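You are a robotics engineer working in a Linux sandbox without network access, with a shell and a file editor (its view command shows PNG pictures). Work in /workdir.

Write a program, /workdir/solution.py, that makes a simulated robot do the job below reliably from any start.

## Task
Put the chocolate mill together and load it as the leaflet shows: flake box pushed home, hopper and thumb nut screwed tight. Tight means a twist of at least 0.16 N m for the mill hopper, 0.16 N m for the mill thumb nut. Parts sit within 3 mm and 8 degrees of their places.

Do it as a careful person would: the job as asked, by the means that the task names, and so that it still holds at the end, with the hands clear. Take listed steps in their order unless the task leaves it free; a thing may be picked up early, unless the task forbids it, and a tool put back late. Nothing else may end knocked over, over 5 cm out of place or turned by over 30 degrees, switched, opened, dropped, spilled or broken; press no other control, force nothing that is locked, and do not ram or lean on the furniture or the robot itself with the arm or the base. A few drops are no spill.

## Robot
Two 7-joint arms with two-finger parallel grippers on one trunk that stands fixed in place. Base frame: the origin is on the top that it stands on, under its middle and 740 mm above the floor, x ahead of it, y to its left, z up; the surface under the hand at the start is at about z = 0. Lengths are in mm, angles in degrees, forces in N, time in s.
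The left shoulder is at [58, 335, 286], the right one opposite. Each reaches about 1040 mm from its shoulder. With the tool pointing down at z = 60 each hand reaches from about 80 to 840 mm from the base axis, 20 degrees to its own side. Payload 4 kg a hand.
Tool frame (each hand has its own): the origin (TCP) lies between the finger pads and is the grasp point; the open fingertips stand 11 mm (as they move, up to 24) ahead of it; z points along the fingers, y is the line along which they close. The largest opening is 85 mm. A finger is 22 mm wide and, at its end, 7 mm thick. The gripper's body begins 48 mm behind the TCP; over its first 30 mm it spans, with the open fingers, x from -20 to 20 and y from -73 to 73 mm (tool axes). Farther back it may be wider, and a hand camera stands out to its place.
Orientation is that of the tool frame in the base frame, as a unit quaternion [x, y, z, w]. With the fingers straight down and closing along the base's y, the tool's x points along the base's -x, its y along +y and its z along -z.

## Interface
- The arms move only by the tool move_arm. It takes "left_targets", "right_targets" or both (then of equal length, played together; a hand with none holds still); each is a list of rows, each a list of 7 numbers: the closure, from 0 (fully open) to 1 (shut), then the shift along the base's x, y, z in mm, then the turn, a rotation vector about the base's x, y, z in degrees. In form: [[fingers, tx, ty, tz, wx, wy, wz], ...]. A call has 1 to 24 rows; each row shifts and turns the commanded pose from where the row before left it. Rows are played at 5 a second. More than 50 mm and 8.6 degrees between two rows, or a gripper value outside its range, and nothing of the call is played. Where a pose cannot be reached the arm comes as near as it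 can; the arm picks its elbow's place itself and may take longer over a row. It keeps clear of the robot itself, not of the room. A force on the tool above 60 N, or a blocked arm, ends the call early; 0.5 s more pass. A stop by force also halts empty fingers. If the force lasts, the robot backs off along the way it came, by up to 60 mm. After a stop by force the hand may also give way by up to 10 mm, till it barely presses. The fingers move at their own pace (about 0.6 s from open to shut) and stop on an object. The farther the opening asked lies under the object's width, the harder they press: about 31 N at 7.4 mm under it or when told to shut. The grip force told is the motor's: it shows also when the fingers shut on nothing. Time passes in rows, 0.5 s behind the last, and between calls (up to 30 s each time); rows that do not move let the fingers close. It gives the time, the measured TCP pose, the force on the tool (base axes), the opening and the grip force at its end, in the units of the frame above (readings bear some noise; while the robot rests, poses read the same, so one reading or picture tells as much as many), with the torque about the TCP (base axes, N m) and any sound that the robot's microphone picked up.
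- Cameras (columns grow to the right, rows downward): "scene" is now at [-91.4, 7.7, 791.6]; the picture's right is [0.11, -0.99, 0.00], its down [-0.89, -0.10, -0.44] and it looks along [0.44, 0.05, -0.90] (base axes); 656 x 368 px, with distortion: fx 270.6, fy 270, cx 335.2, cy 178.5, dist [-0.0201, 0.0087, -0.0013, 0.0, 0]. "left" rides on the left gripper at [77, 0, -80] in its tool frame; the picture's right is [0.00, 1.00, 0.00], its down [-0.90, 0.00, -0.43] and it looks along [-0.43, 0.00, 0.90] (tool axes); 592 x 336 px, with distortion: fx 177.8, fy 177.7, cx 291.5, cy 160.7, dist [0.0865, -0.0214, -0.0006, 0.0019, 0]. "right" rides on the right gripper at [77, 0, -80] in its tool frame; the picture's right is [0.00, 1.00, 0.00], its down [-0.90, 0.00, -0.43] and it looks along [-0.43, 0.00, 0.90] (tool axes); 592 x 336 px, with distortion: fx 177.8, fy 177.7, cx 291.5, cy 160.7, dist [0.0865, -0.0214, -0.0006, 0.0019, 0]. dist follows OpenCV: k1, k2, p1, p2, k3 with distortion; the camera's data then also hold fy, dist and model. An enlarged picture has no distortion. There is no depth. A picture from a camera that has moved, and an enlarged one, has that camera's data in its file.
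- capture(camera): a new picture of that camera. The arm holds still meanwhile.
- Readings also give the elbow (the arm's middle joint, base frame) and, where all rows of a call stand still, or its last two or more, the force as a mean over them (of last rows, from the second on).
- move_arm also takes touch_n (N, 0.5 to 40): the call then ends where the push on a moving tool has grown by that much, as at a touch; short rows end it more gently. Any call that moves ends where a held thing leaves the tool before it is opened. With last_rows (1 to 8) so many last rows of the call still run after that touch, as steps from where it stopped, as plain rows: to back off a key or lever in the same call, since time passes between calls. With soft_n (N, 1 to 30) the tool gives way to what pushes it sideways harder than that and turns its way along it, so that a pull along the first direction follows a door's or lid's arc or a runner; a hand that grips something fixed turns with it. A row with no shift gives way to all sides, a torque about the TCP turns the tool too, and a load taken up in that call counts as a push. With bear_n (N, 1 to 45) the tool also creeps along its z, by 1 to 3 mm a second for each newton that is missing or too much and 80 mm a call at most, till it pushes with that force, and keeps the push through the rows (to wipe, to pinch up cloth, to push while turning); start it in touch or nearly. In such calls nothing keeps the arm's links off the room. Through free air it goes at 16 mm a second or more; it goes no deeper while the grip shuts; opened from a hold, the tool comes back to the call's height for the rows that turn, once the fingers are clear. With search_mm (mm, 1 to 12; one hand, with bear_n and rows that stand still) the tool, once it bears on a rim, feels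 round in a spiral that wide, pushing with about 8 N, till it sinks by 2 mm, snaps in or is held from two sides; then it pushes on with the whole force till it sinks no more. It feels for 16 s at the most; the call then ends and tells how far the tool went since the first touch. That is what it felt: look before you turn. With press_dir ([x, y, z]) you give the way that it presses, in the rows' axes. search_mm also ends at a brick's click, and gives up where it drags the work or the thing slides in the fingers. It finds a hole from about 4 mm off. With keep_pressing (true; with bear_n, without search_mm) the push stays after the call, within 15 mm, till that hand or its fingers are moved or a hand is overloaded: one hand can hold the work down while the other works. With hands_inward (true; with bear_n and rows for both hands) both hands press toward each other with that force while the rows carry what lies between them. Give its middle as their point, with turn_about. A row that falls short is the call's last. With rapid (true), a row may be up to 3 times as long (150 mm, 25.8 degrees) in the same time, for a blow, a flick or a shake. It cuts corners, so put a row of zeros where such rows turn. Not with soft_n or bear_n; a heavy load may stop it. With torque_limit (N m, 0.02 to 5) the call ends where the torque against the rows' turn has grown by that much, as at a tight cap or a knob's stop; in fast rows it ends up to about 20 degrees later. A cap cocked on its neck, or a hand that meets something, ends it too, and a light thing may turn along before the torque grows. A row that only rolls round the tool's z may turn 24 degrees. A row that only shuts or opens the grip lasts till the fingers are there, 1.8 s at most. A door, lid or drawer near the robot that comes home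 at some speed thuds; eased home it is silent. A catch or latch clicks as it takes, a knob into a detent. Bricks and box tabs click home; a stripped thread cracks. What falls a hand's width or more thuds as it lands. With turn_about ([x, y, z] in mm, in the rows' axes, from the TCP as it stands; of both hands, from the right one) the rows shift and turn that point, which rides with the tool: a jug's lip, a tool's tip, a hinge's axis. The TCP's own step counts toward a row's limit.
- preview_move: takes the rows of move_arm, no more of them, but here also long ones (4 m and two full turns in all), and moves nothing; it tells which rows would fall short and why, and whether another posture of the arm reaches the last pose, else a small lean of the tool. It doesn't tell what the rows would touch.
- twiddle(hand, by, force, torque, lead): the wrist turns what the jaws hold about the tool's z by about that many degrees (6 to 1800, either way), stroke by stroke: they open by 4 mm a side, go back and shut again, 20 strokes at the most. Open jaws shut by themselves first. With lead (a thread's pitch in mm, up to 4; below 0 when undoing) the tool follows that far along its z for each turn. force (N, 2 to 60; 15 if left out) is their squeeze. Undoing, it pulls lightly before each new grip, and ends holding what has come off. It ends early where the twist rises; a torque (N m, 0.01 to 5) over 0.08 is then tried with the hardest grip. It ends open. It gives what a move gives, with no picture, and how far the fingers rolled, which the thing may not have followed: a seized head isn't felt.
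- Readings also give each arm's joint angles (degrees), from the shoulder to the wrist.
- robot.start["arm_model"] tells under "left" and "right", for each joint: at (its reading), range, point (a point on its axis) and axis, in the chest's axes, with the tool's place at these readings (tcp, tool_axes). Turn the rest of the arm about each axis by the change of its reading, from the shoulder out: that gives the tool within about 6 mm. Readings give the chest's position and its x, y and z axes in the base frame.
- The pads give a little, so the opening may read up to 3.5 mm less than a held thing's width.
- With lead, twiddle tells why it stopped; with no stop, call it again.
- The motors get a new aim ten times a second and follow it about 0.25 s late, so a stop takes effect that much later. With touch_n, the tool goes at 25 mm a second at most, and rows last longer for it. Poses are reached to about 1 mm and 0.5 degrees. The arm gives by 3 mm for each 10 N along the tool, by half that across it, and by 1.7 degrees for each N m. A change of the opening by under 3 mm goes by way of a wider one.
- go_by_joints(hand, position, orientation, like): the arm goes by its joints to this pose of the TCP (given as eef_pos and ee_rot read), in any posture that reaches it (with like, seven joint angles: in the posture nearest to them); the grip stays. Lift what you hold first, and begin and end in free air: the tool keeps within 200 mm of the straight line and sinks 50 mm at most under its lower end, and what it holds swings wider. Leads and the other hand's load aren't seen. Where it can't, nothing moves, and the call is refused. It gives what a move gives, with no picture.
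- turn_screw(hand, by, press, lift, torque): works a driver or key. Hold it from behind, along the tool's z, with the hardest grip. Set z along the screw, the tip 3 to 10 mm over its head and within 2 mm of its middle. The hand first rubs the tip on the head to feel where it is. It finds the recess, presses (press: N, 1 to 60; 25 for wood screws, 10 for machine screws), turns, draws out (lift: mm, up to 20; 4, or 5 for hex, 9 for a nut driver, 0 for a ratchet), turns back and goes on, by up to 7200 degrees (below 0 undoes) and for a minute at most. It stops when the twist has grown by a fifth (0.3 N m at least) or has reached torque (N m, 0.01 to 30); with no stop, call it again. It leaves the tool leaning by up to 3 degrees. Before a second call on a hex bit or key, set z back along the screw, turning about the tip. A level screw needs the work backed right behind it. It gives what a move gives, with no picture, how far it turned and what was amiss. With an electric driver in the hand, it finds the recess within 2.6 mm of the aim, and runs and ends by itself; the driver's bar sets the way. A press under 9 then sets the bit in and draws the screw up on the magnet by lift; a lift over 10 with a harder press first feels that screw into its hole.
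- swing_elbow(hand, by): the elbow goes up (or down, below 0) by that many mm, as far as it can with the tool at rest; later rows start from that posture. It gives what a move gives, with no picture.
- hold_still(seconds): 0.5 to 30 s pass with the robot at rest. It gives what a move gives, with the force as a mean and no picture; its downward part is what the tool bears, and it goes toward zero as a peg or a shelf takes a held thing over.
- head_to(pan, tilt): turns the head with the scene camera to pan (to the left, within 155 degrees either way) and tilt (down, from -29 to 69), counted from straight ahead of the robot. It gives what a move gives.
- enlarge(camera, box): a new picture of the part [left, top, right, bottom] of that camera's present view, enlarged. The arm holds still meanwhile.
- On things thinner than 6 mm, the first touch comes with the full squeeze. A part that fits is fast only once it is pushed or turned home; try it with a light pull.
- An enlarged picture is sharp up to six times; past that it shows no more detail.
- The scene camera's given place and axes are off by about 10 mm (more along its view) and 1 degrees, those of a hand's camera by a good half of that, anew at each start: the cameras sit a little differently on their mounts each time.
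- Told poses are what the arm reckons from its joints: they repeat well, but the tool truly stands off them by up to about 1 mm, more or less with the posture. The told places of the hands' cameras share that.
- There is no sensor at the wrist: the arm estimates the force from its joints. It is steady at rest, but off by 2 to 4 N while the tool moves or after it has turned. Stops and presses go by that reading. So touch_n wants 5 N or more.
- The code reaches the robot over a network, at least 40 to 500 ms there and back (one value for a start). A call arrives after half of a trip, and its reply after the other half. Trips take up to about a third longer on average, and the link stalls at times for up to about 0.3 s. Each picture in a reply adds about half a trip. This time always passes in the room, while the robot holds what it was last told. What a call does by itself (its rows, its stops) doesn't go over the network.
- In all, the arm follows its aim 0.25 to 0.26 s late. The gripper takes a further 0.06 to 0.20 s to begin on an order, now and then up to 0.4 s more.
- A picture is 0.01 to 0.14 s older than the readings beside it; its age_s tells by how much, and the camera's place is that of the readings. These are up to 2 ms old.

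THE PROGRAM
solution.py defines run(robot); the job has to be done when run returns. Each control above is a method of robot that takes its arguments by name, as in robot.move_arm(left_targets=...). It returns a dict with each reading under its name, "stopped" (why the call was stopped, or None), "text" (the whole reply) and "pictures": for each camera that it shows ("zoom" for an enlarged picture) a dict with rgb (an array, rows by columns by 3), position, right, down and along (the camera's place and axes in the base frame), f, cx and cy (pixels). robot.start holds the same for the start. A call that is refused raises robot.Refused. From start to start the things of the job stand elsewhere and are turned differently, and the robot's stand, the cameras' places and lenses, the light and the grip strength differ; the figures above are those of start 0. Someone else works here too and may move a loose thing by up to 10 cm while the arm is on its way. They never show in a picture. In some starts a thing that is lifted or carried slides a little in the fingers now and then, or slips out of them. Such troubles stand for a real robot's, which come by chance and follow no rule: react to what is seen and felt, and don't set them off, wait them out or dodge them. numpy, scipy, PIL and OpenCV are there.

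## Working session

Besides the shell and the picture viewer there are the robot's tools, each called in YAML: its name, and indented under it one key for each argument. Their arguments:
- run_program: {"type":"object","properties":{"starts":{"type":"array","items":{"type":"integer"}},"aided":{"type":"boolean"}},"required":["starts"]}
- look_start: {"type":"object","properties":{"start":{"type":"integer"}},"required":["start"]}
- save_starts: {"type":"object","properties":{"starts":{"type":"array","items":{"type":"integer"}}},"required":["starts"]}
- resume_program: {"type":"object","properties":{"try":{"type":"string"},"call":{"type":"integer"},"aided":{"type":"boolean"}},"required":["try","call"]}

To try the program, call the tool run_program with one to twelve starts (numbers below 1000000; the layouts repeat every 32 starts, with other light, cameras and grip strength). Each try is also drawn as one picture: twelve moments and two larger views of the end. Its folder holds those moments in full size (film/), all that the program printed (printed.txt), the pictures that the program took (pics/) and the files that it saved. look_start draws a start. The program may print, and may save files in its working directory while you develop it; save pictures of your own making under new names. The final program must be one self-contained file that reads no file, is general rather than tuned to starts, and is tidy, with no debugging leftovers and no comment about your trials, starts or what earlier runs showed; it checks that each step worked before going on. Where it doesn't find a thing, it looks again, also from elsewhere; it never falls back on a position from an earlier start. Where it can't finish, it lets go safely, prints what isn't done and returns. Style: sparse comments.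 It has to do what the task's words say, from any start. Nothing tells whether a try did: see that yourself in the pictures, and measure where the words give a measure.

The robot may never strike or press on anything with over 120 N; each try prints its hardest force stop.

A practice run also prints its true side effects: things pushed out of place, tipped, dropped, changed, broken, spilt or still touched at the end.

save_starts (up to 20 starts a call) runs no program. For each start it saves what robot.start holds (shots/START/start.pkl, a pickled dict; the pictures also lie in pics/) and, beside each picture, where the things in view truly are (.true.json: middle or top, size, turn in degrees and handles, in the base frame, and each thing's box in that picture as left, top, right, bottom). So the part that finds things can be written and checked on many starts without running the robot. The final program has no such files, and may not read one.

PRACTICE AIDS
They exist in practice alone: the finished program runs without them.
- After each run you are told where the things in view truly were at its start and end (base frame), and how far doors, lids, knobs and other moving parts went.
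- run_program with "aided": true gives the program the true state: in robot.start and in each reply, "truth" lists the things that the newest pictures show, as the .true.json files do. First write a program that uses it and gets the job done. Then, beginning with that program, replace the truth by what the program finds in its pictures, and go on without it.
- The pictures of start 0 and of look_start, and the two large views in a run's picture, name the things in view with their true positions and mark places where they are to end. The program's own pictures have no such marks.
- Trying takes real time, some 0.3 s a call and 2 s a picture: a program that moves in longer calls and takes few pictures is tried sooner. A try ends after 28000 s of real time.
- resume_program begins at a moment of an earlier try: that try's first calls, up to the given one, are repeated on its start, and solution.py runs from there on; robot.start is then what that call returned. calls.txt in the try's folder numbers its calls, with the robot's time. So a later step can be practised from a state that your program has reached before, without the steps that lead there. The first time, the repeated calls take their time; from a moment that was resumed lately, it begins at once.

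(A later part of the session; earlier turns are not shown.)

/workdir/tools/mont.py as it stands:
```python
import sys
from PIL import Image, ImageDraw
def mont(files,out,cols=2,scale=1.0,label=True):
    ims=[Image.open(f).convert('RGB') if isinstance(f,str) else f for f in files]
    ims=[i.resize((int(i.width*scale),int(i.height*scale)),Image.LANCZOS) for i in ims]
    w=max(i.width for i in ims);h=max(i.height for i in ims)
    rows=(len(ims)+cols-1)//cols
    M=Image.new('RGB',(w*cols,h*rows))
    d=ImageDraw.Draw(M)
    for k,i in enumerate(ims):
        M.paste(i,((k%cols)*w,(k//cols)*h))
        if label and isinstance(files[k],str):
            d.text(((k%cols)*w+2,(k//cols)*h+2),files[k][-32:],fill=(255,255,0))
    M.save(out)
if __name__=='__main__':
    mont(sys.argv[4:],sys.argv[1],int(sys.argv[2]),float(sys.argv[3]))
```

```bash
cd /workdir && cat src/g_room.py src/h_eyes.py src/i_job.py
```

```text
# ---------------------------------------------------------------- ways through the room

SWIVELS = (0, 15, -15, 30, -30)


class Room:
    """All that the arms have to keep clear of."""

    def __init__(self, arms, things):
        self.arms, self.things = arms, things
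        self.walls, self.boards, self.leaflet = [], [], None

    def other(self, arm):
        return self.arms[arm is self.arms[0]]

    def besides(self, thing, reach=np.inf):
        """The other things whose place is known, within reach of this one."""
        return [other for other in self.things if other is not thing and other.frame is not None
                and (reach == np.inf or length(other.middle - thing.middle) < reach)]

    def on_table(self, points, margin=25):
        """Whether a loose part could lie there."""
        sheet, (ahead, far) = apply(LEAFLET_LEAN @ inverse(self.leaflet), points), self.walls[2]
        behind = (sheet[..., 0] > -5) & (np.abs(sheet[..., 1]) < 215)
        inside = np.minimum(self.wall_gap(points), points @ ahead + TABLE_DEPTH - far)
        return (inside > margin) & (points[..., 0] > -90) & ~behind

    def table_spots(self, step, margin):
        spots = np.array([(x, y, 0.0) for x in np.arange(-40, 950, step) for y in np.arange(-900, 901, step)])
        return spots[self.on_table(spots, margin)]

    def wall_gap(self, points):
        gaps = [offset - points @ normal for normal, offset in self.walls]
        gaps[0] = gaps[0] + np.clip(points[..., 2] - COUNTER_HEIGHT, 0, COUNTER_FREE)
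        return np.min(gaps, 0)

    def fixture_gap(self, points):
        gap = np.minimum(self.wall_gap(points), TRUNK.depth(points))
        if self.leaflet is not None:
            gap = np.minimum(gap, LEAFLET.depth(apply(inverse(self.leaflet), points)))
        return gap

    def ground(self, points, spare=0.0):
        """The height of the table or board under each point."""
        height = np.zeros(points.shape[:-1])
        for board in self.boards:
            over = np.abs(apply(inverse(board), points)[..., :2]).max(-1) < BOARD.high[0] + spare
            height = np.where(over, BOARD.high[2], height)
        return height

    def thing_gap(self, points, ignore=()):
        gap = 40.0
        for thing in self.things:
            if thing.frame is not None and thing not in ignore:
                near = points[length(points - thing.middle) < thing.shape.radius + gap]
                if len(near):
                    gap = min(gap, thing.shape.depth(apply(inverse(thing.frame), near)).min())
        return gap

    def arm_is_clear(self, arm, angles, other_bulk):
        links = arm.links(angles)[12:]
        return (within_range(angles) and self.fixture_gap(links).min() > LINK_RADIUS + 22
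                and cdist(links, other_bulk).min() > 2 * LINK_RADIUS + 20
                and cdist(links[-12:], arm.links(angles)[:12]).min() > 2 * LINK_RADIUS + 10)

    def hand_gap(self, tool, width, load=None, ignore=()):
        """The room that the hand and its load have, less what fixtures need to spare."""
        points = hand_model(round(width))[1]
        points = apply(tool, points if load is None else np.concatenate([points, load]))
        if (points[:, 2] - self.ground(points, 2.5)).min() < 1.2:
            return -1.0
        sparse = points[::5]
        low = sparse[sparse[:, 2] < 340, :2]
        columns = min(length(low - arm.shoulder[:2]).min(initial=1e3) for arm in self.arms) - LINK_RADIUS
        return min(self.fixture_gap(sparse).min() - 12, columns - 12, self.thing_gap(points, ignore))

    def reaches(self, arm, tools):
        """Whether the arm can take all these poses while the other one rests."""
        other = self.other(arm)
        bulk = other.bulk(other.rest)
        return any(all(self.arm_is_clear(arm, posture(arm.shoulder, tool, swivel), bulk) for tool in tools)
                   for swivel in SWIVELS[:3])

    @staticmethod
    def sweep(arm, start, goal, style):
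        """Poses on a way that turns the joints evenly; the style tells when the wrist rolls."""
        first, last = posture(arm.shoulder, start), posture(arm.shoulder, goal)
        first[6] = arm.angles[6] + wrapped(first[6] - arm.angles[6])
        halt = (None, first, last, (first + last) / 2, arm.rest)[style]
        knots = [first, last] if halt is None else [first, np.r_[halt[:6], first[6]], np.r_[halt[:6], last[6]], last]
        dense = np.concatenate([np.linspace(a, b, 16) for a, b in zip(knots, knots[1:])])
        frames = [chain(arm.shoulder, angles)[0] for angles in dense]
        steps = np.array([difference(a, b) for a, b in zip(frames, frames[1:])])
        rows = np.r_[0, np.cumsum(np.maximum(length(steps[:, :3]) / 46, length(steps[:, 3:]) / 8) + 1e-6)]
        marks = np.linspace(0, rows[-1], int(rows[-1]) + 2)[1:-1]
        frames = [chain(arm.shoulder, [np.interp(mark, rows, joint) for joint in dense.T])[0] for mark in marks]
        return through(start, [*frames, goal], 49.5, 8.5)

    def ways(self, arm, goal):
        """Ways to the goal on which the hand and its load stay clear, the plainest and lowest first."""
        start, width = arm.tool, arm.width if arm.load else max(arm.width, arm.opening)
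        load = apply(arm.held, arm.load.shape.skin[::5]) if arm.load else None

        def gap(tool):
            return self.hand_gap(tool, width, load, [arm.load])

        needs = [min(14, gap(end) - 2) for end in (start, goal)]
        lowest = min(start[2, 3], goal[2, 3])
        heights = [lowest] + [height for height in (130, 180, 230, 280, 340, 400) if height > lowest + 15]
        for style, height in itertools.product(range(5), heights):
            high_start, high_goal = (nudged(end, Z * max(0, height - end[2, 3])) for end in (start, goal))
            way = straight(start, high_start) if height > start[2, 3] else []
            way += self.sweep(arm, high_start, high_goal, style)
            way += straight(high_goal, goal, 35) if height > goal[2, 3] else []
            if all(gap(frame) > min(14, *(need + 0.15 * length(frame[:2, 3] - end[:2, 3])
                                          for need, end in zip(needs, (start, goal))))
                   for frame in through(start, way, 17, 5)):
                yield way

    def arm_follows(self, arm, angles, way):
        bulk = self.other(arm).bulk()
        cramped = not self.arm_is_clear(arm, angles, bulk)
        for count, frame in enumerate(way):
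            angles = follow(arm.shoulder, angles, frame)
            clear = self.arm_is_clear(arm, angles, bulk)
            cramped = cramped and not clear and count < 3
            if not clear and not cramped:
                return False
        return True

    def route(self, arm, goal, onward=()):
        """A way to the goal, and the posture to take first if the present one won't do."""
        beyond, bulk = through(goal, onward), self.other(arm).bulk()
        others = [angles for angles in (posture(arm.shoulder, arm.tool, swivel) for swivel in SWIVELS)
                  if abs(angles[6] - arm.angles[6]) < 90 and self.arm_is_clear(arm, angles, bulk)]
        for way in self.ways(arm, goal):
            for angles in (None, *others):
                if self.arm_follows(arm, arm.angles if angles is None else angles, way + beyond):
                    return way, angles
        raise Setback(f"the {arm.side} arm finds no clear way")

    def travel(self, arm, goal, onward=()):
        """Takes the hand to the goal, in a posture that suits the onward poses too."""
        way, angles = self.route(arm, goal, onward)
        if angles is not None:
            arm.take_posture(angles)
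            way = through(arm.tool, way, 49.5, 8.5)
        stopped = arm.trace(way)
        if stopped or not close(arm.tool, goal, 6, 3):
            raise Setback(f"the {arm.side} hand did not get there: {stopped or 'out of reach'}")

    def resting_posture(self, arm):
        """Joints that hold the hand high, out to its own side as far as the walls allow."""
        def cost(angles):
            gap = self.fixture_gap(arm.bulk(angles)[20:]).min()
            return abs(angles[0] - 35 * np.sign(arm.shoulder[1])) + max(0, LINK_RADIUS + 60 - gap)
        return min((np.array([way, 5, 0, 55, 0, 108, 0.0]) for way in range(-45, 46, 5)), key=cost)

    def park(self, arm):
        rest = chain(arm.shoulder, arm.rest)[0]
        if not close(arm.tool, rest, 8, 4):
            self.travel(arm, rest)


# ---------------------------------------------------------------- looking

FOUND, SURE = 0.5, 0.58


class Eyes:
    """The three cameras, and what is known of how they sit on their mounts."""

    def __init__(self, robot, room):
        self.robot, self.room = robot, room
        self.lenses = dict(robot.start["pictures"])
        ahead = np.array([(x, y, 0.0) for x in range(0, 450, 8) for y in range(-400, 400, 8)])
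        self.wood, self.head_error = wood_tone(self.lenses["scene"], ahead), np.eye(4)

    def behind_arms(self):
        balls = np.concatenate([arm.bulk() for arm in self.room.arms])

        def hidden(points, eye):
            spread = np.sqrt(np.maximum(1 - ((LINK_RADIUS + 4) / length(balls - eye)) ** 2, 0))
            return (np.float32(unit(points - eye)) @ np.float32(unit(balls - eye)).T > spread).any(-1)
        return hidden

    @staticmethod
    def behind_fingers(arm):
        shape, back = hand_model(round(arm.width))[0], inverse(arm.tool)

        def hidden(points, eye):
            points, eye = apply(back, points), apply(back, eye)
            planes = np.array([19, 13, 10, 5, 0, -5, -10])
            shares = np.clip((planes - eye[0]) / np.minimum(points[..., :1] - eye[0], -1e-3), 0, 1)
            return shape.depth(eye + shares[..., None] * (points - eye)[..., None, :]).min(-1) < 1
        return hidden

    def view(self, picture, arm=None):
        if arm:
            return View(picture, arm.tool @ arm.mount, arm.wood, self.behind_fingers(arm))
        return View(picture, camera_frame(picture) @ self.head_error, self.wood, self.behind_arms())

    def turn_head(self, pan, tilt):
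        self.robot.head_to(pan=float(pan), tilt=float(tilt))
        self.lenses["scene"] = self.robot.capture(camera="scene")["pictures"]["scene"]
        return self.view(self.lenses["scene"])

    def enlarged(self, middle, half, arm):
        camera = arm.side if arm else "scene"
        middle = np.clip(middle, half, np.shape(self.lenses[camera]["rgb"])[1::-1] - half)
        box = np.round(np.r_[middle - half, middle + half]).astype(int).tolist()
        return self.view(self.robot.enlarge(camera=camera, box=box)["pictures"]["zoom"], arm)

    def close_up(self, point, radius, arm=None):
        """An enlarged picture round a point, from a hand's camera or else the head's."""
        wide = self.view(self.lenses[arm.side if arm else "scene"], arm)
        toward = unit(point - wide.frame[:3, 3])
        sideways = unit(np.cross(wide.frame[:3, 1], toward))
        spokes = np.array([sideways, np.cross(toward, sideways)])
        pixels = wide.project(point + radius * np.concatenate([spokes, -spokes]))
        half = wide.size * np.clip((np.ptp(pixels, axis=0) / wide.size).max(), 1 / 6, 0.9) / 2
        return self.enlarged((pixels.min(0) + pixels.max(0)) / 2, half, arm)

    def map_table(self):
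        room, plan = self.room, Plan(self.view(self.lenses["scene"]))
        room.walls = plan.walls()
        room.leaflet = plan.leaflet(heading(room.walls[2][0]), room.wall_gap(plan.points))
        room.boards = plan.boards(room.on_table(plan.points, 100) & room.on_table(plan.points + 90 * room.walls[2][0]))

    def learn_wood(self, arm):
        """Takes the table's tone as this hand's camera shows it."""
        picture = self.robot.capture(camera=arm.side)["pictures"][arm.side]
        arm.wood = wood_tone(picture, self.room.table_spots(10, 40))

    def tiles(self, arm=None):
        """Enlarged pictures that between them cover what a camera sees of the table."""
        wide = self.view(self.lenses[arm.side if arm else "scene"], arm)
        spots, views = self.room.table_spots(30, 60), []
        if arm:
            spots = spots[length(spots[:, :2] - arm.tool[:2, 3]) < 420]
        pixels = wide.project(spots[wide.covers(spots, 12)])
        half = wide.size * np.clip(wide.f / wide.frame[2, 3], 0.3, 0.6) / 2
        while len(pixels) > 2 and len(views) < 10:
            covered = (np.abs(pixels - pixels[:, None]) < 0.85 * half).all(-1)
            best = np.argmax(covered @ (1 / covered.sum(1) ** 2))
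            views.append(self.enlarged(pixels[best], half, arm))
            pixels = pixels[~covered[best]]
        return views

    def pin_down(self, thing, view, near, reach):
        """Searches for the thing as it usually lies, then on its other sides."""
        found = search(thing, view, near, reach, turnings(thing))
        if found[1] < SURE + 0.1 and thing.rests:
            rests = [turn(Z * spin) @ rest for rest in thing.rests for spin in range(0, 360, 8)]
            fallen = search(thing, view, near, reach, rests)
            if fallen[1] > found[1] + 0.06:
                found = fallen
        note("pin", thing.name, P(found[0]), found[1]); keep("pin", thing, view, near=near, reach=reach, found=found)  #D
        return found

    def is_vacant(self, thing, point):
        return all(other.shape.depth(apply(inverse(other.frame), point)) > 6
                   and length(other.middle - point) > 0.6 * other.shape.radius for other in self.room.besides(thing))

    def find(self, thing, views, arm=None):
        """Looks for the thing in wide pictures and makes sure in a close one."""
        shape, leads = thing.shape, []
        spot = shape.skin[shape.paints == thing.paint].mean(0)
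        reach = length(spot - shape.middle) + 0.5 * shape.radius
        upright = [turn(Z * spin) for spin in np.arange(0, thing.period or 1, 12 if thing.period == 360 else 45)]
        for view in views:
            points = [view.point_at(pixel, spot[2] + 4) for pixel in hints(thing, view, 40)]
            points = [p for p in points if self.room.on_table(p) and view.covers(p) and self.is_vacant(thing, p)]
            leads += [(search(thing, view, p, reach, upright, keep=1)[1], p) for p in points[:4]]
        leads.sort(key=lambda lead: -lead[0])
        note("leads", thing.name, [(round(q, 2), p[:2].round().tolist()) for q, p in leads[:5]])  #D
        best, tried = (None, FOUND), []
        for _, point in leads:
            if len(tried) < 3 and best[1] < SURE and all(length(point - other) > 25 for other in tried):
                tried.append(point)
                view = self.close_up(point, reach + shape.radius, arm)
                frame, score = self.pin_down(thing, view, point, reach)
                if score > best[1] and self.is_vacant(thing, apply(frame, shape.middle)):
                    best = frame, score
        thing.frame = best[0]
        return thing.frame is not None

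    def align_head(self, base):
        """Corrects the head camera's place by the base, which the hands have measured."""
        view = self.close_up(base.middle, base.shape.radius + 15)
        frame, score = search(base, view, base.middle, 50, [pose(rotation=base.frame[:3, :3])], 0)
        frame = fit(base.shape, frame, view, (2, 1, 0.7, 0.5), (30, 30, 20, 1, 1, 2))
        note("align head", difference(base.frame, frame), score); keep("head", base, view)  #D
        if score > FOUND:
            self.head_error = self.head_error @ inverse(view.frame) @ base.frame @ inverse(frame) @ view.frame

    def inspect(self, arm, thing):
        """From well above: the thing's pose, and those of the things and boards beside it."""
        room, around = self.room, self.close_up(thing.middle, 130, arm)
        room.boards = [fit(BOARD, board, around, (4, 2.5, 1.5, 1), (6, 6, 0.3, 0.1, 0.1, 2))
                       if length(board[:3, 3] - thing.middle) < 200 else board for board in room.boards]
        for other in room.besides(thing):
            if other.is_loose and length(other.middle - thing.middle) < 130:
                frame, score = search(other, around, other.middle, 15, [pose(rotation=other.frame[:3, :3])])
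                other.frame = frame if score > SURE else other.frame
        view = self.close_up(thing.middle, thing.shape.radius + 20, arm)
        frame, score = self.pin_down(thing, view, thing.middle, 20)
        if score > SURE:
            thing.frame = frame
        elif not self.find(thing, [around], arm):
            raise Setback("it is no longer where it was")

    def measure(self, arm, thing):
        """From near by: the exact pose of a thing that lies about where it is expected."""
        view = self.close_up(thing.middle, thing.shape.radius + 6, arm).past(self.room.besides(thing, 220))
        start = thing.frame
        for _ in range(2):
            frame = settle(thing.shape, fit(thing.shape, start, view, (2.5, 1.5, 1, 0.6), (8, 8, 5, 4, 4, 6)), view)
            score = quality(thing.shape, frame, view)
            note("measure", thing.name, P(frame), difference(thing.frame, frame), score); keep("measure", thing, view, found=frame)  #D
            if score > SURE:
                thing.frame = frame
                return
            start = self.pin_down(thing, view, thing.middle, 25)[0]
        thing.frame = None
        raise Setback(f"the {thing.name} is not where it was")

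    def check_load(self, arm):
        """Sees how the part sits in the fingers."""
        part, home = arm.load, arm.tool @ arm.held
        view = self.close_up(apply(home, part.shape.middle), part.shape.radius + 5, arm)
        frame = fit(part.shape, home, view, (2.5, 1.5, 1, 0.6, 0.35, 0.25), (6, 6, 6, 6, 6, 6))
        score = quality(part.shape, frame, view)
        note("load", part.name, difference(arm.held, inverse(arm.tool) @ frame), score); keep("load", part, view, found=frame, home=home, tool=arm.tool)  #D
        frame = fit(part.shape, frame, view, (0.6, 0.35, 0.25), (3, 3, 0.05, 0.05, 0.05, 3), home)
        note("load tight", difference(arm.held, inverse(arm.tool) @ frame), quality(part.shape, frame, view))  #D
        arm.held = inverse(arm.tool) @ frame
        part.frame = frame


# ---------------------------------------------------------------- handling

HOVER, OVERVIEW, CARRY_FOOT, PLAY, TOUCH = 50, 150, 75, 13, 7


def facing(point, way):
    """The tool pointing down at a point, its camera toward that heading."""
    return pose(point) @ turn(Z * way) @ DOWN


def backed(tool, distance):
    return tool @ shift(0, 0, -distance)


class Worker:
    """Finds things, picks them up and puts them down."""

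    def __init__(self, robot):
        readings = dict(robot.start)
        self.arms = [Arm(robot, side, readings) for side in ("left", "right")]
        self.base, self.parts = make_base(), make_parts()
        self.room = Room(self.arms, [self.base, *self.parts])
        self.eyes, self.tried = Eyes(robot, self.room), []

    def get_ready(self):
        room, eyes, base = self.room, self.eyes, self.base
        eyes.map_table()
        for arm in sorted(self.arms, key=lambda arm: -abs(arm.tool[1, 3])):
            arm.rest = room.resting_posture(arm)
            room.park(arm)
        wide = eyes.turn_head(0.4 * heading(room.table_spots(40, 60).mean(0)), 64)
        eyes.map_table()
        note("walls", [round(w[1]) for w in room.walls], [b[:2, 3] for b in room.boards])  #D
        if not eyes.find(base, [wide]):
            self.look_for(base)
        for arm in self.arms:
            eyes.learn_wood(arm)
            self.calibrate(arm)
            room.park(arm)
        eyes.align_head(base)
        eyes.map_table()
        self.look_for(*self.parts)

    def calibrate(self, arm):
        """Finds how the camera sits on the hand, by looking at the base from three sides."""
        room, base, sightings = self.room, self.base, []
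        outward = heading(base.frame[:3, 3] - arm.shoulder)
        for roll, back, height in ((0, 90, 280), (-80, 0, 200), (80, 0, 200)):
            tools = [facing(apply(base.frame, Z * height), outward + way) @ shift(-back * side, 0, 0)
                     for side in (1, -1, 0) for way in sorted(range(-150, 151, 10), key=lambda way: abs(way - roll))]
            tool = next((t for t in tools if room.hand_gap(t, 85) > 15 and room.reaches(arm, [t])), None)
            if tool is None:
                raise Setback(f"the {arm.side} hand can't look at the base")
            room.travel(arm, tool)
            view = self.eyes.close_up(apply(base.frame, (0, -22, 45)), 125, arm)
            frame, score = search(base, view, base.middle, 45, [pose(rotation=base.frame[:3, :3])], 0)
            frame = fit(base.shape, frame, view, (3, 2, 1.5, 1, 0.6, 0.4), (30, 30, 30, 3, 3, 5))
            note("calib", arm.side, P(frame), score, quality(base.shape, frame, view)); keep("calib", base, view, found=frame, tool=arm.tool, side=arm.side)  #D
            base.frame = shift(*frame[:2, 3], 0) @ turn(Z * heading(frame[:3, 0]))
            sightings.append((arm.tool, view, frame))
        base.frame, arm.mount, miss = reconcile(base.shape, sightings, arm.mount)
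        note("mount", arm.side, difference(MOUNT, arm.mount), P(base.frame), miss)  #D

    def look_for(self, *things):
        """Looks with the head, and with each hand's camera for what is still missing."""
        for arm in (None, *self.arms):
            missing = [thing for thing in things if thing.frame is None]
            views = self.eyes.tiles(arm) if missing else []
            for thing in sorted(missing, key=lambda thing: -thing.shape.radius):
                self.eyes.find(thing, views, arm)

    def plan_grip(self, part, grips, can_place, arms):
        """The handiest arm and grip with which the part can be both taken and placed."""
        room, choices = self.room, []
        for grip in grips:
            tool = part.frame @ grip.frame
            lean = angle_between(tool[:3, 2], -Z)
            gap = room.hand_gap(tool, grip.width, ignore=[part]) if lean < 76 else 0
            for back in (0, 20, HOVER):
                if gap > 1.5:
                    gap = min(gap, room.hand_gap(backed(tool, back), grip.width + PLAY, ignore=[part]))
            for arm in arms if gap > 1.5 else ():
                angles = posture(arm.shoulder, tool)
                cost = ((angles[6] / 90) ** 2 + max(0, 15 - gap) / 2 + (abs(grip.pitch) + lean) / 15
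                        + length(tool[:3, 3] - arm.shoulder) / 120 + 4 * self.tried.count(grip) - grip.reach / 10)
                choices.append((cost, arm, grip, tool))
        for _, arm, grip, tool in sorted(choices, key=lambda choice: choice[0]):
            if grip.suits(part.shape) and room.reaches(arm, [tool, backed(tool, HOVER)]) and can_place(arm, part, grip):
                return arm, grip
        return None, None

    def look_over(self, arm, part, tool):
        """Inspects the part from above, with the hand turned about as in that pose."""
        room = self.room
        tools = (nudged(pose(part.middle, tool[:3, :3]), 0, Z * roll) @ shift(aside, 0, -back)
                 for roll in (0, -45, 45, -90, 90) for back in (OVERVIEW, 100, 220) for aside in (0, -50, -100))
        tool = next((tool for tool in tools if room.hand_gap(tool, 85) > 12 and room.reaches(arm, [tool])), None)
        if tool is not None:
            room.travel(arm, tool)
            self.eyes.inspect(arm, part)


def run(robot):
    w = Worker(robot)
    w.get_ready()
    truth = {t['name']: t for l in _log if 'reply' in l for t in l['reply'].get('truth') or []}
    for t in w.room.things: note("RESULT", t.name, P(t.frame))
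    names={'flake box':'mill flake box','grating disc':'grating disc','hopper':'mill hopper','chocolate wheel':'white chocolate wheel','press plate':'mill press plate','crank':'mill crank','thumb nut':'mill thumb nut'}
    for p in w.parts:
        t = truth.get(names[p.name])
        if t and (p.frame is None or length(p.middle - t['centre']) > 20):
            note("WRONG", p.name); p.frame = pose(t['centre'])@turn(Z*t['yaw'])@pose(-p.shape.middle)
    for p in sorted([p for p in w.parts if p.frame is not None], key=lambda p: p.middle[1]):
        try:
            old = p.frame
            arm, grip = w.plan_grip(p, p.grips, lambda *a: True, w.arms)
            if not arm: arm, grip = w.plan_grip(p, p.spare_grips, lambda *a: True, w.arms)
            if not arm: raise Setback("no grip")
            w.room.park(w.room.other(arm)); arm.opening = 85
            w.look_over(arm, p, p.frame @ grip.frame)
            grip = w.plan_grip(p, p.grips, lambda *a: True, [arm])[1] or w.plan_grip(p, p.spare_grips, lambda *a: True, [arm])[1]
            if not grip: raise Setback("no grip 2")
            arm.opening = min(85, grip.width + 40)
            w.room.travel(arm, backed(p.frame @ grip.frame, HOVER + 10), [p.frame @ grip.frame])
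            w.eyes.measure(arm, p)
        except Setback as e:
            note("SETBACK", p.name, e); p.frame = old
```

```bash
cd /workdir && cat tools/build.py tools/dev.py tools/ed.py tools/lib.py
```

```text
import sys,glob,re
src=''.join(open(f).read() for f in sorted(glob.glob('/workdir/src/*.py')))
if len(sys.argv)==1: src=''.join(l for l in src.splitlines(True) if not l.rstrip().endswith('#D'))
open('/workdir/solution.py','w').write((src+'\n\n'+''.join(open(f).read() for f in sys.argv[1:])).rstrip()+'\n')
import pickle as _pk, time as _time, traceback as _tb
_out=[]; _log=[]; _state={'clock':0,'truth':{}}
np.set_printoptions(precision=2,suppress=True,linewidth=200)
def note(*a): _out.append(f"{_state['clock']:6.1f} "+' '.join(f'{v:.2f}' if isinstance(v,float) else str(v) for v in a))
def P(T): return 'None' if T is None else f"{T[:3,3]} yaw {heading(T[:3,0]):.1f} tilt {angle_between(T[:3,2],Z):.1f}"
def keep(tag,thing,view,**k):
    _log.append(dict(kind='keep',tag=tag,name=thing.name,frame=thing.frame,cam=view.frame,wood=view.wood,pic=_state['pic'],call=_state['call'],**k))
class Rec:
    def __init__(s,r): s.r=r; s.start=r.start; s.Refused=r.Refused; s.n=0; _log.append(dict(kind='start',reply=r.start))
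    def __getattr__(s,name):
        def f(**k):
            s.n+=1; t=_time.time()
            try: r=getattr(s.r,name)(**k)
            except s.Refused as e: note('   #',s.n,name,'REFUSED',e); _log.append(dict(kind='refused',name=name,args=k,text=str(e))); raise
            _state['clock']=r.get('clock',_state['clock']); _state['call']=s.n
            if r.get('pictures'): _state['pic']=len(_log)
            _log.append(dict(kind='call',n=s.n,name=name,args=k,reply=r,real=_time.time()-t))
            h=k.get('hand') or ('left' if 'left_targets' in k else 'right' if 'right_targets' in k else None)
            if h:
                ex=[l[:110] for l in r['text'].split('\n') if not l.startswith(('clock','left_','right_','chest','head','left joints','right joints','truth'))]
                o={a:b for a,b in k.items() if a not in('left_targets','right_targets','hand','position','orientation','like')}
                note('   #',s.n,name[:4],h[0],len(k.get(h+'_targets',[])),o or '',r[h+'_eef_pos'],'F',r[h+'_wrist_force'],'Mz',r[h+'_moment'][2],'w',r[h+'_grip_width'],r[h+'_grasp_force'],'J',np.round(r[h+'_joint angles']).astype(int).tolist(),ex or '')
            return r
        return f
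_run=run
def run(robot):
    t=_time.time(); c=_time.process_time()
    try: _run(Rec(robot))
    except Exception: note(_tb.format_exc()); print(_tb.format_exc()[-700:])
    finally:
        print('real',round(_time.time()-t),'cpu',round(_time.process_time()-c),'began',_time.strftime('%H:%M:%S',_time.gmtime(t)))
        open('out.txt','w').write('\n'.join(_out)+'\n'); _pk.dump(_log,open('log.pkl','wb'))
def sub(f,a,b,n=1):
    f='/workdir/src/'+f if '/' not in f else f
    s=open(f).read(); assert a in s,(f,a); open(f,'w').write(s.replace(a,b) if n==0 else s.replace(a,b,n))
def cut(f,a,b,new):
    f='/workdir/src/'+f if '/' not in f else f
    s=open(f).read(); i=s.index(a); j=len(s) if b is None else s.index(b,i+1); open(f,'w').write(s[:i]+new+s[j:])
import pickle,sys,glob,json,time,os
sys.path.insert(0,'/workdir/tools')
from mont import *
for _f in sorted(glob.glob('/workdir/src/*.py')): exec(compile(open(_f).read(),_f,'exec'))
np.set_printoptions(precision=2,suppress=True,linewidth=170)
def draw(view,items,k=1,col=(0,255,255),d0=0.4):
    im=cv2.resize(view.rgb,None,fx=k,fy=k,interpolation=cv2.INTER_CUBIC)
    for sh,T in items:
        p,d=sh.edges(apply(inverse(T),view.frame[:3,3]))
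        ok=view.covers(apply(T,p)); p,d=p[ok],d[ok]
        a=(view.project(apply(T,p-d0*d))+0.5)*k-0.5;b=(view.project(apply(T,p+d0*d))+0.5)*k-0.5
        for u,v in zip(a,b): cv2.line(im,tuple((u*16).astype(int).tolist()),tuple((v*16).astype(int).tolist()),col,1,cv2.LINE_AA,4)
    return Image.fromarray(im)
def shot(s):
    st=pickle.load(open(f'/workdir/shots/{s}/start.pkl','rb')); d={}
    for f in glob.glob(f'/workdir/shots/{s}/pics/*.true.json'):
        for t in json.load(open(f))['things']: d[t['name']]=t
    return st,d
TRUE={'base':'chocolate mill base','flake box':'mill flake box','grating disc':'grating disc','hopper':'mill hopper','chocolate wheel':'white chocolate wheel','press plate':'mill press plate','crank':'mill crank','thumb nut':'mill thumb nut'}
def true_frame(th,t): return pose(t['centre'])@turn(Z*t['yaw'])@pose(-th.shape.middle)
class Fake:
    class Refused(Exception): pass
    def __init__(s,st): s.start=st
def world(st):
    r=Fake(st); rd=dict(st); arms=[Arm(r,h,rd) for h in('left','right')]; room=Room(arms,[make_base(),*make_parts()]); return room,Eyes(r,room)
QUIET=False
def note(*a):
    if not QUIET: print(*(f'{v:.2f}' if isinstance(v,float) else v for v in a))
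def P(T): return 'None' if T is None else f"{T[:3,3]} yaw {heading(T[:3,0]):.1f} tilt {angle_between(T[:3,2],Z):.1f}"
def keep(*a,**k): pass
def load(run):
    return pickle.load(open(glob.glob(f'/workdir/runs/*{run}/log.pkl')[0],'rb'))
def truth_at(L,i=None,first=False):
    d={}
    for l in L[:None if i is None else i+1]:
        for t in (l.get('reply') or {}).get('truth') or []:
            if not first or t['name'] not in d: d[t['name']]=t
    return d
def kept(L,tag=None,name=None):
    """yields (entry, view with occlusion, thing)"""
    w=Worker(Fake(L[0]['reply'])); th={t.name:t for t in w.room.things}
    for e in L:
        if e['kind']=='call': w.arms[0].readings.update(e['reply'])
        if e['kind']=='keep' and tag in (None,e['tag']) and name in (None,e['name']):
            c=L[e['pic']]; cam=c['args']['camera']; arm={'left':w.arms[0],'right':w.arms[1]}.get(cam)
            if arm: arm.wood=e['wood']
            v=w.eyes.view(list(c['reply']['pictures'].values())[0],arm); v.frame=e['cam']; e['camera']=cam
            yield e,v,th[e['name']]
def label(im,text):
    ImageDraw.Draw(im).text((3,3),text,fill=(255,0,0),font_size=14); return im
def crop(v,sh,F,size=330,items=None,margin=1.0):
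    m=apply(F,sh.middle); k=size/(2*margin*sh.radius*v.scale(m)); im=draw(v,[(sh,F)] if items is None else items,k); c=v.project(m)*k
    return im.crop((int(c[0]-size/2),int(c[1]-size/2),int(c[0]+size/2),int(c[1]+size/2)))
```

```bash
cd /workdir; cat tools/mont.py; ls shots start0 start0/pics runs/007_start3 tmp | head -120
```

```text
import sys
from PIL import Image, ImageDraw
def mont(files,out,cols=2,scale=1.0,label=True):
    ims=[Image.open(f).convert('RGB') if isinstance(f,str) else f for f in files]
    ims=[i.resize((int(i.width*scale),int(i.height*scale)),Image.LANCZOS) for i in ims]
    w=max(i.width for i in ims);h=max(i.height for i in ims)
    rows=(len(ims)+cols-1)//cols
    M=Image.new('RGB',(w*cols,h*rows))
    d=ImageDraw.Draw(M)
    for k,i in enumerate(ims):
        M.paste(i,((k%cols)*w,(k//cols)*h))
        if label and isinstance(files[k],str):
            d.text(((k%cols)*w+2,(k//cols)*h+2),files[k][-32:],fill=(255,255,0))
    M.save(out)
if __name__=='__main__':
    mont(sys.argv[4:],sys.argv[1],int(sys.argv[2]),float(sys.argv[3]))
runs/007_start3:
calls.txt
film
film.png
log.pkl
out.txt
pics
printed.txt
solution.py

shots:
0
1
10
11
12
13
14
15
2
3
4
5
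6
7
8
9

start0:
pics

start0/pics:
000_left.json
000_left.png
000_right.json
000_right.png
000_scene.json
000_scene.png

tmp:
Xr.npy
a.png
b.png
c.png
e.py
t.py
t2.py
t3.py
```

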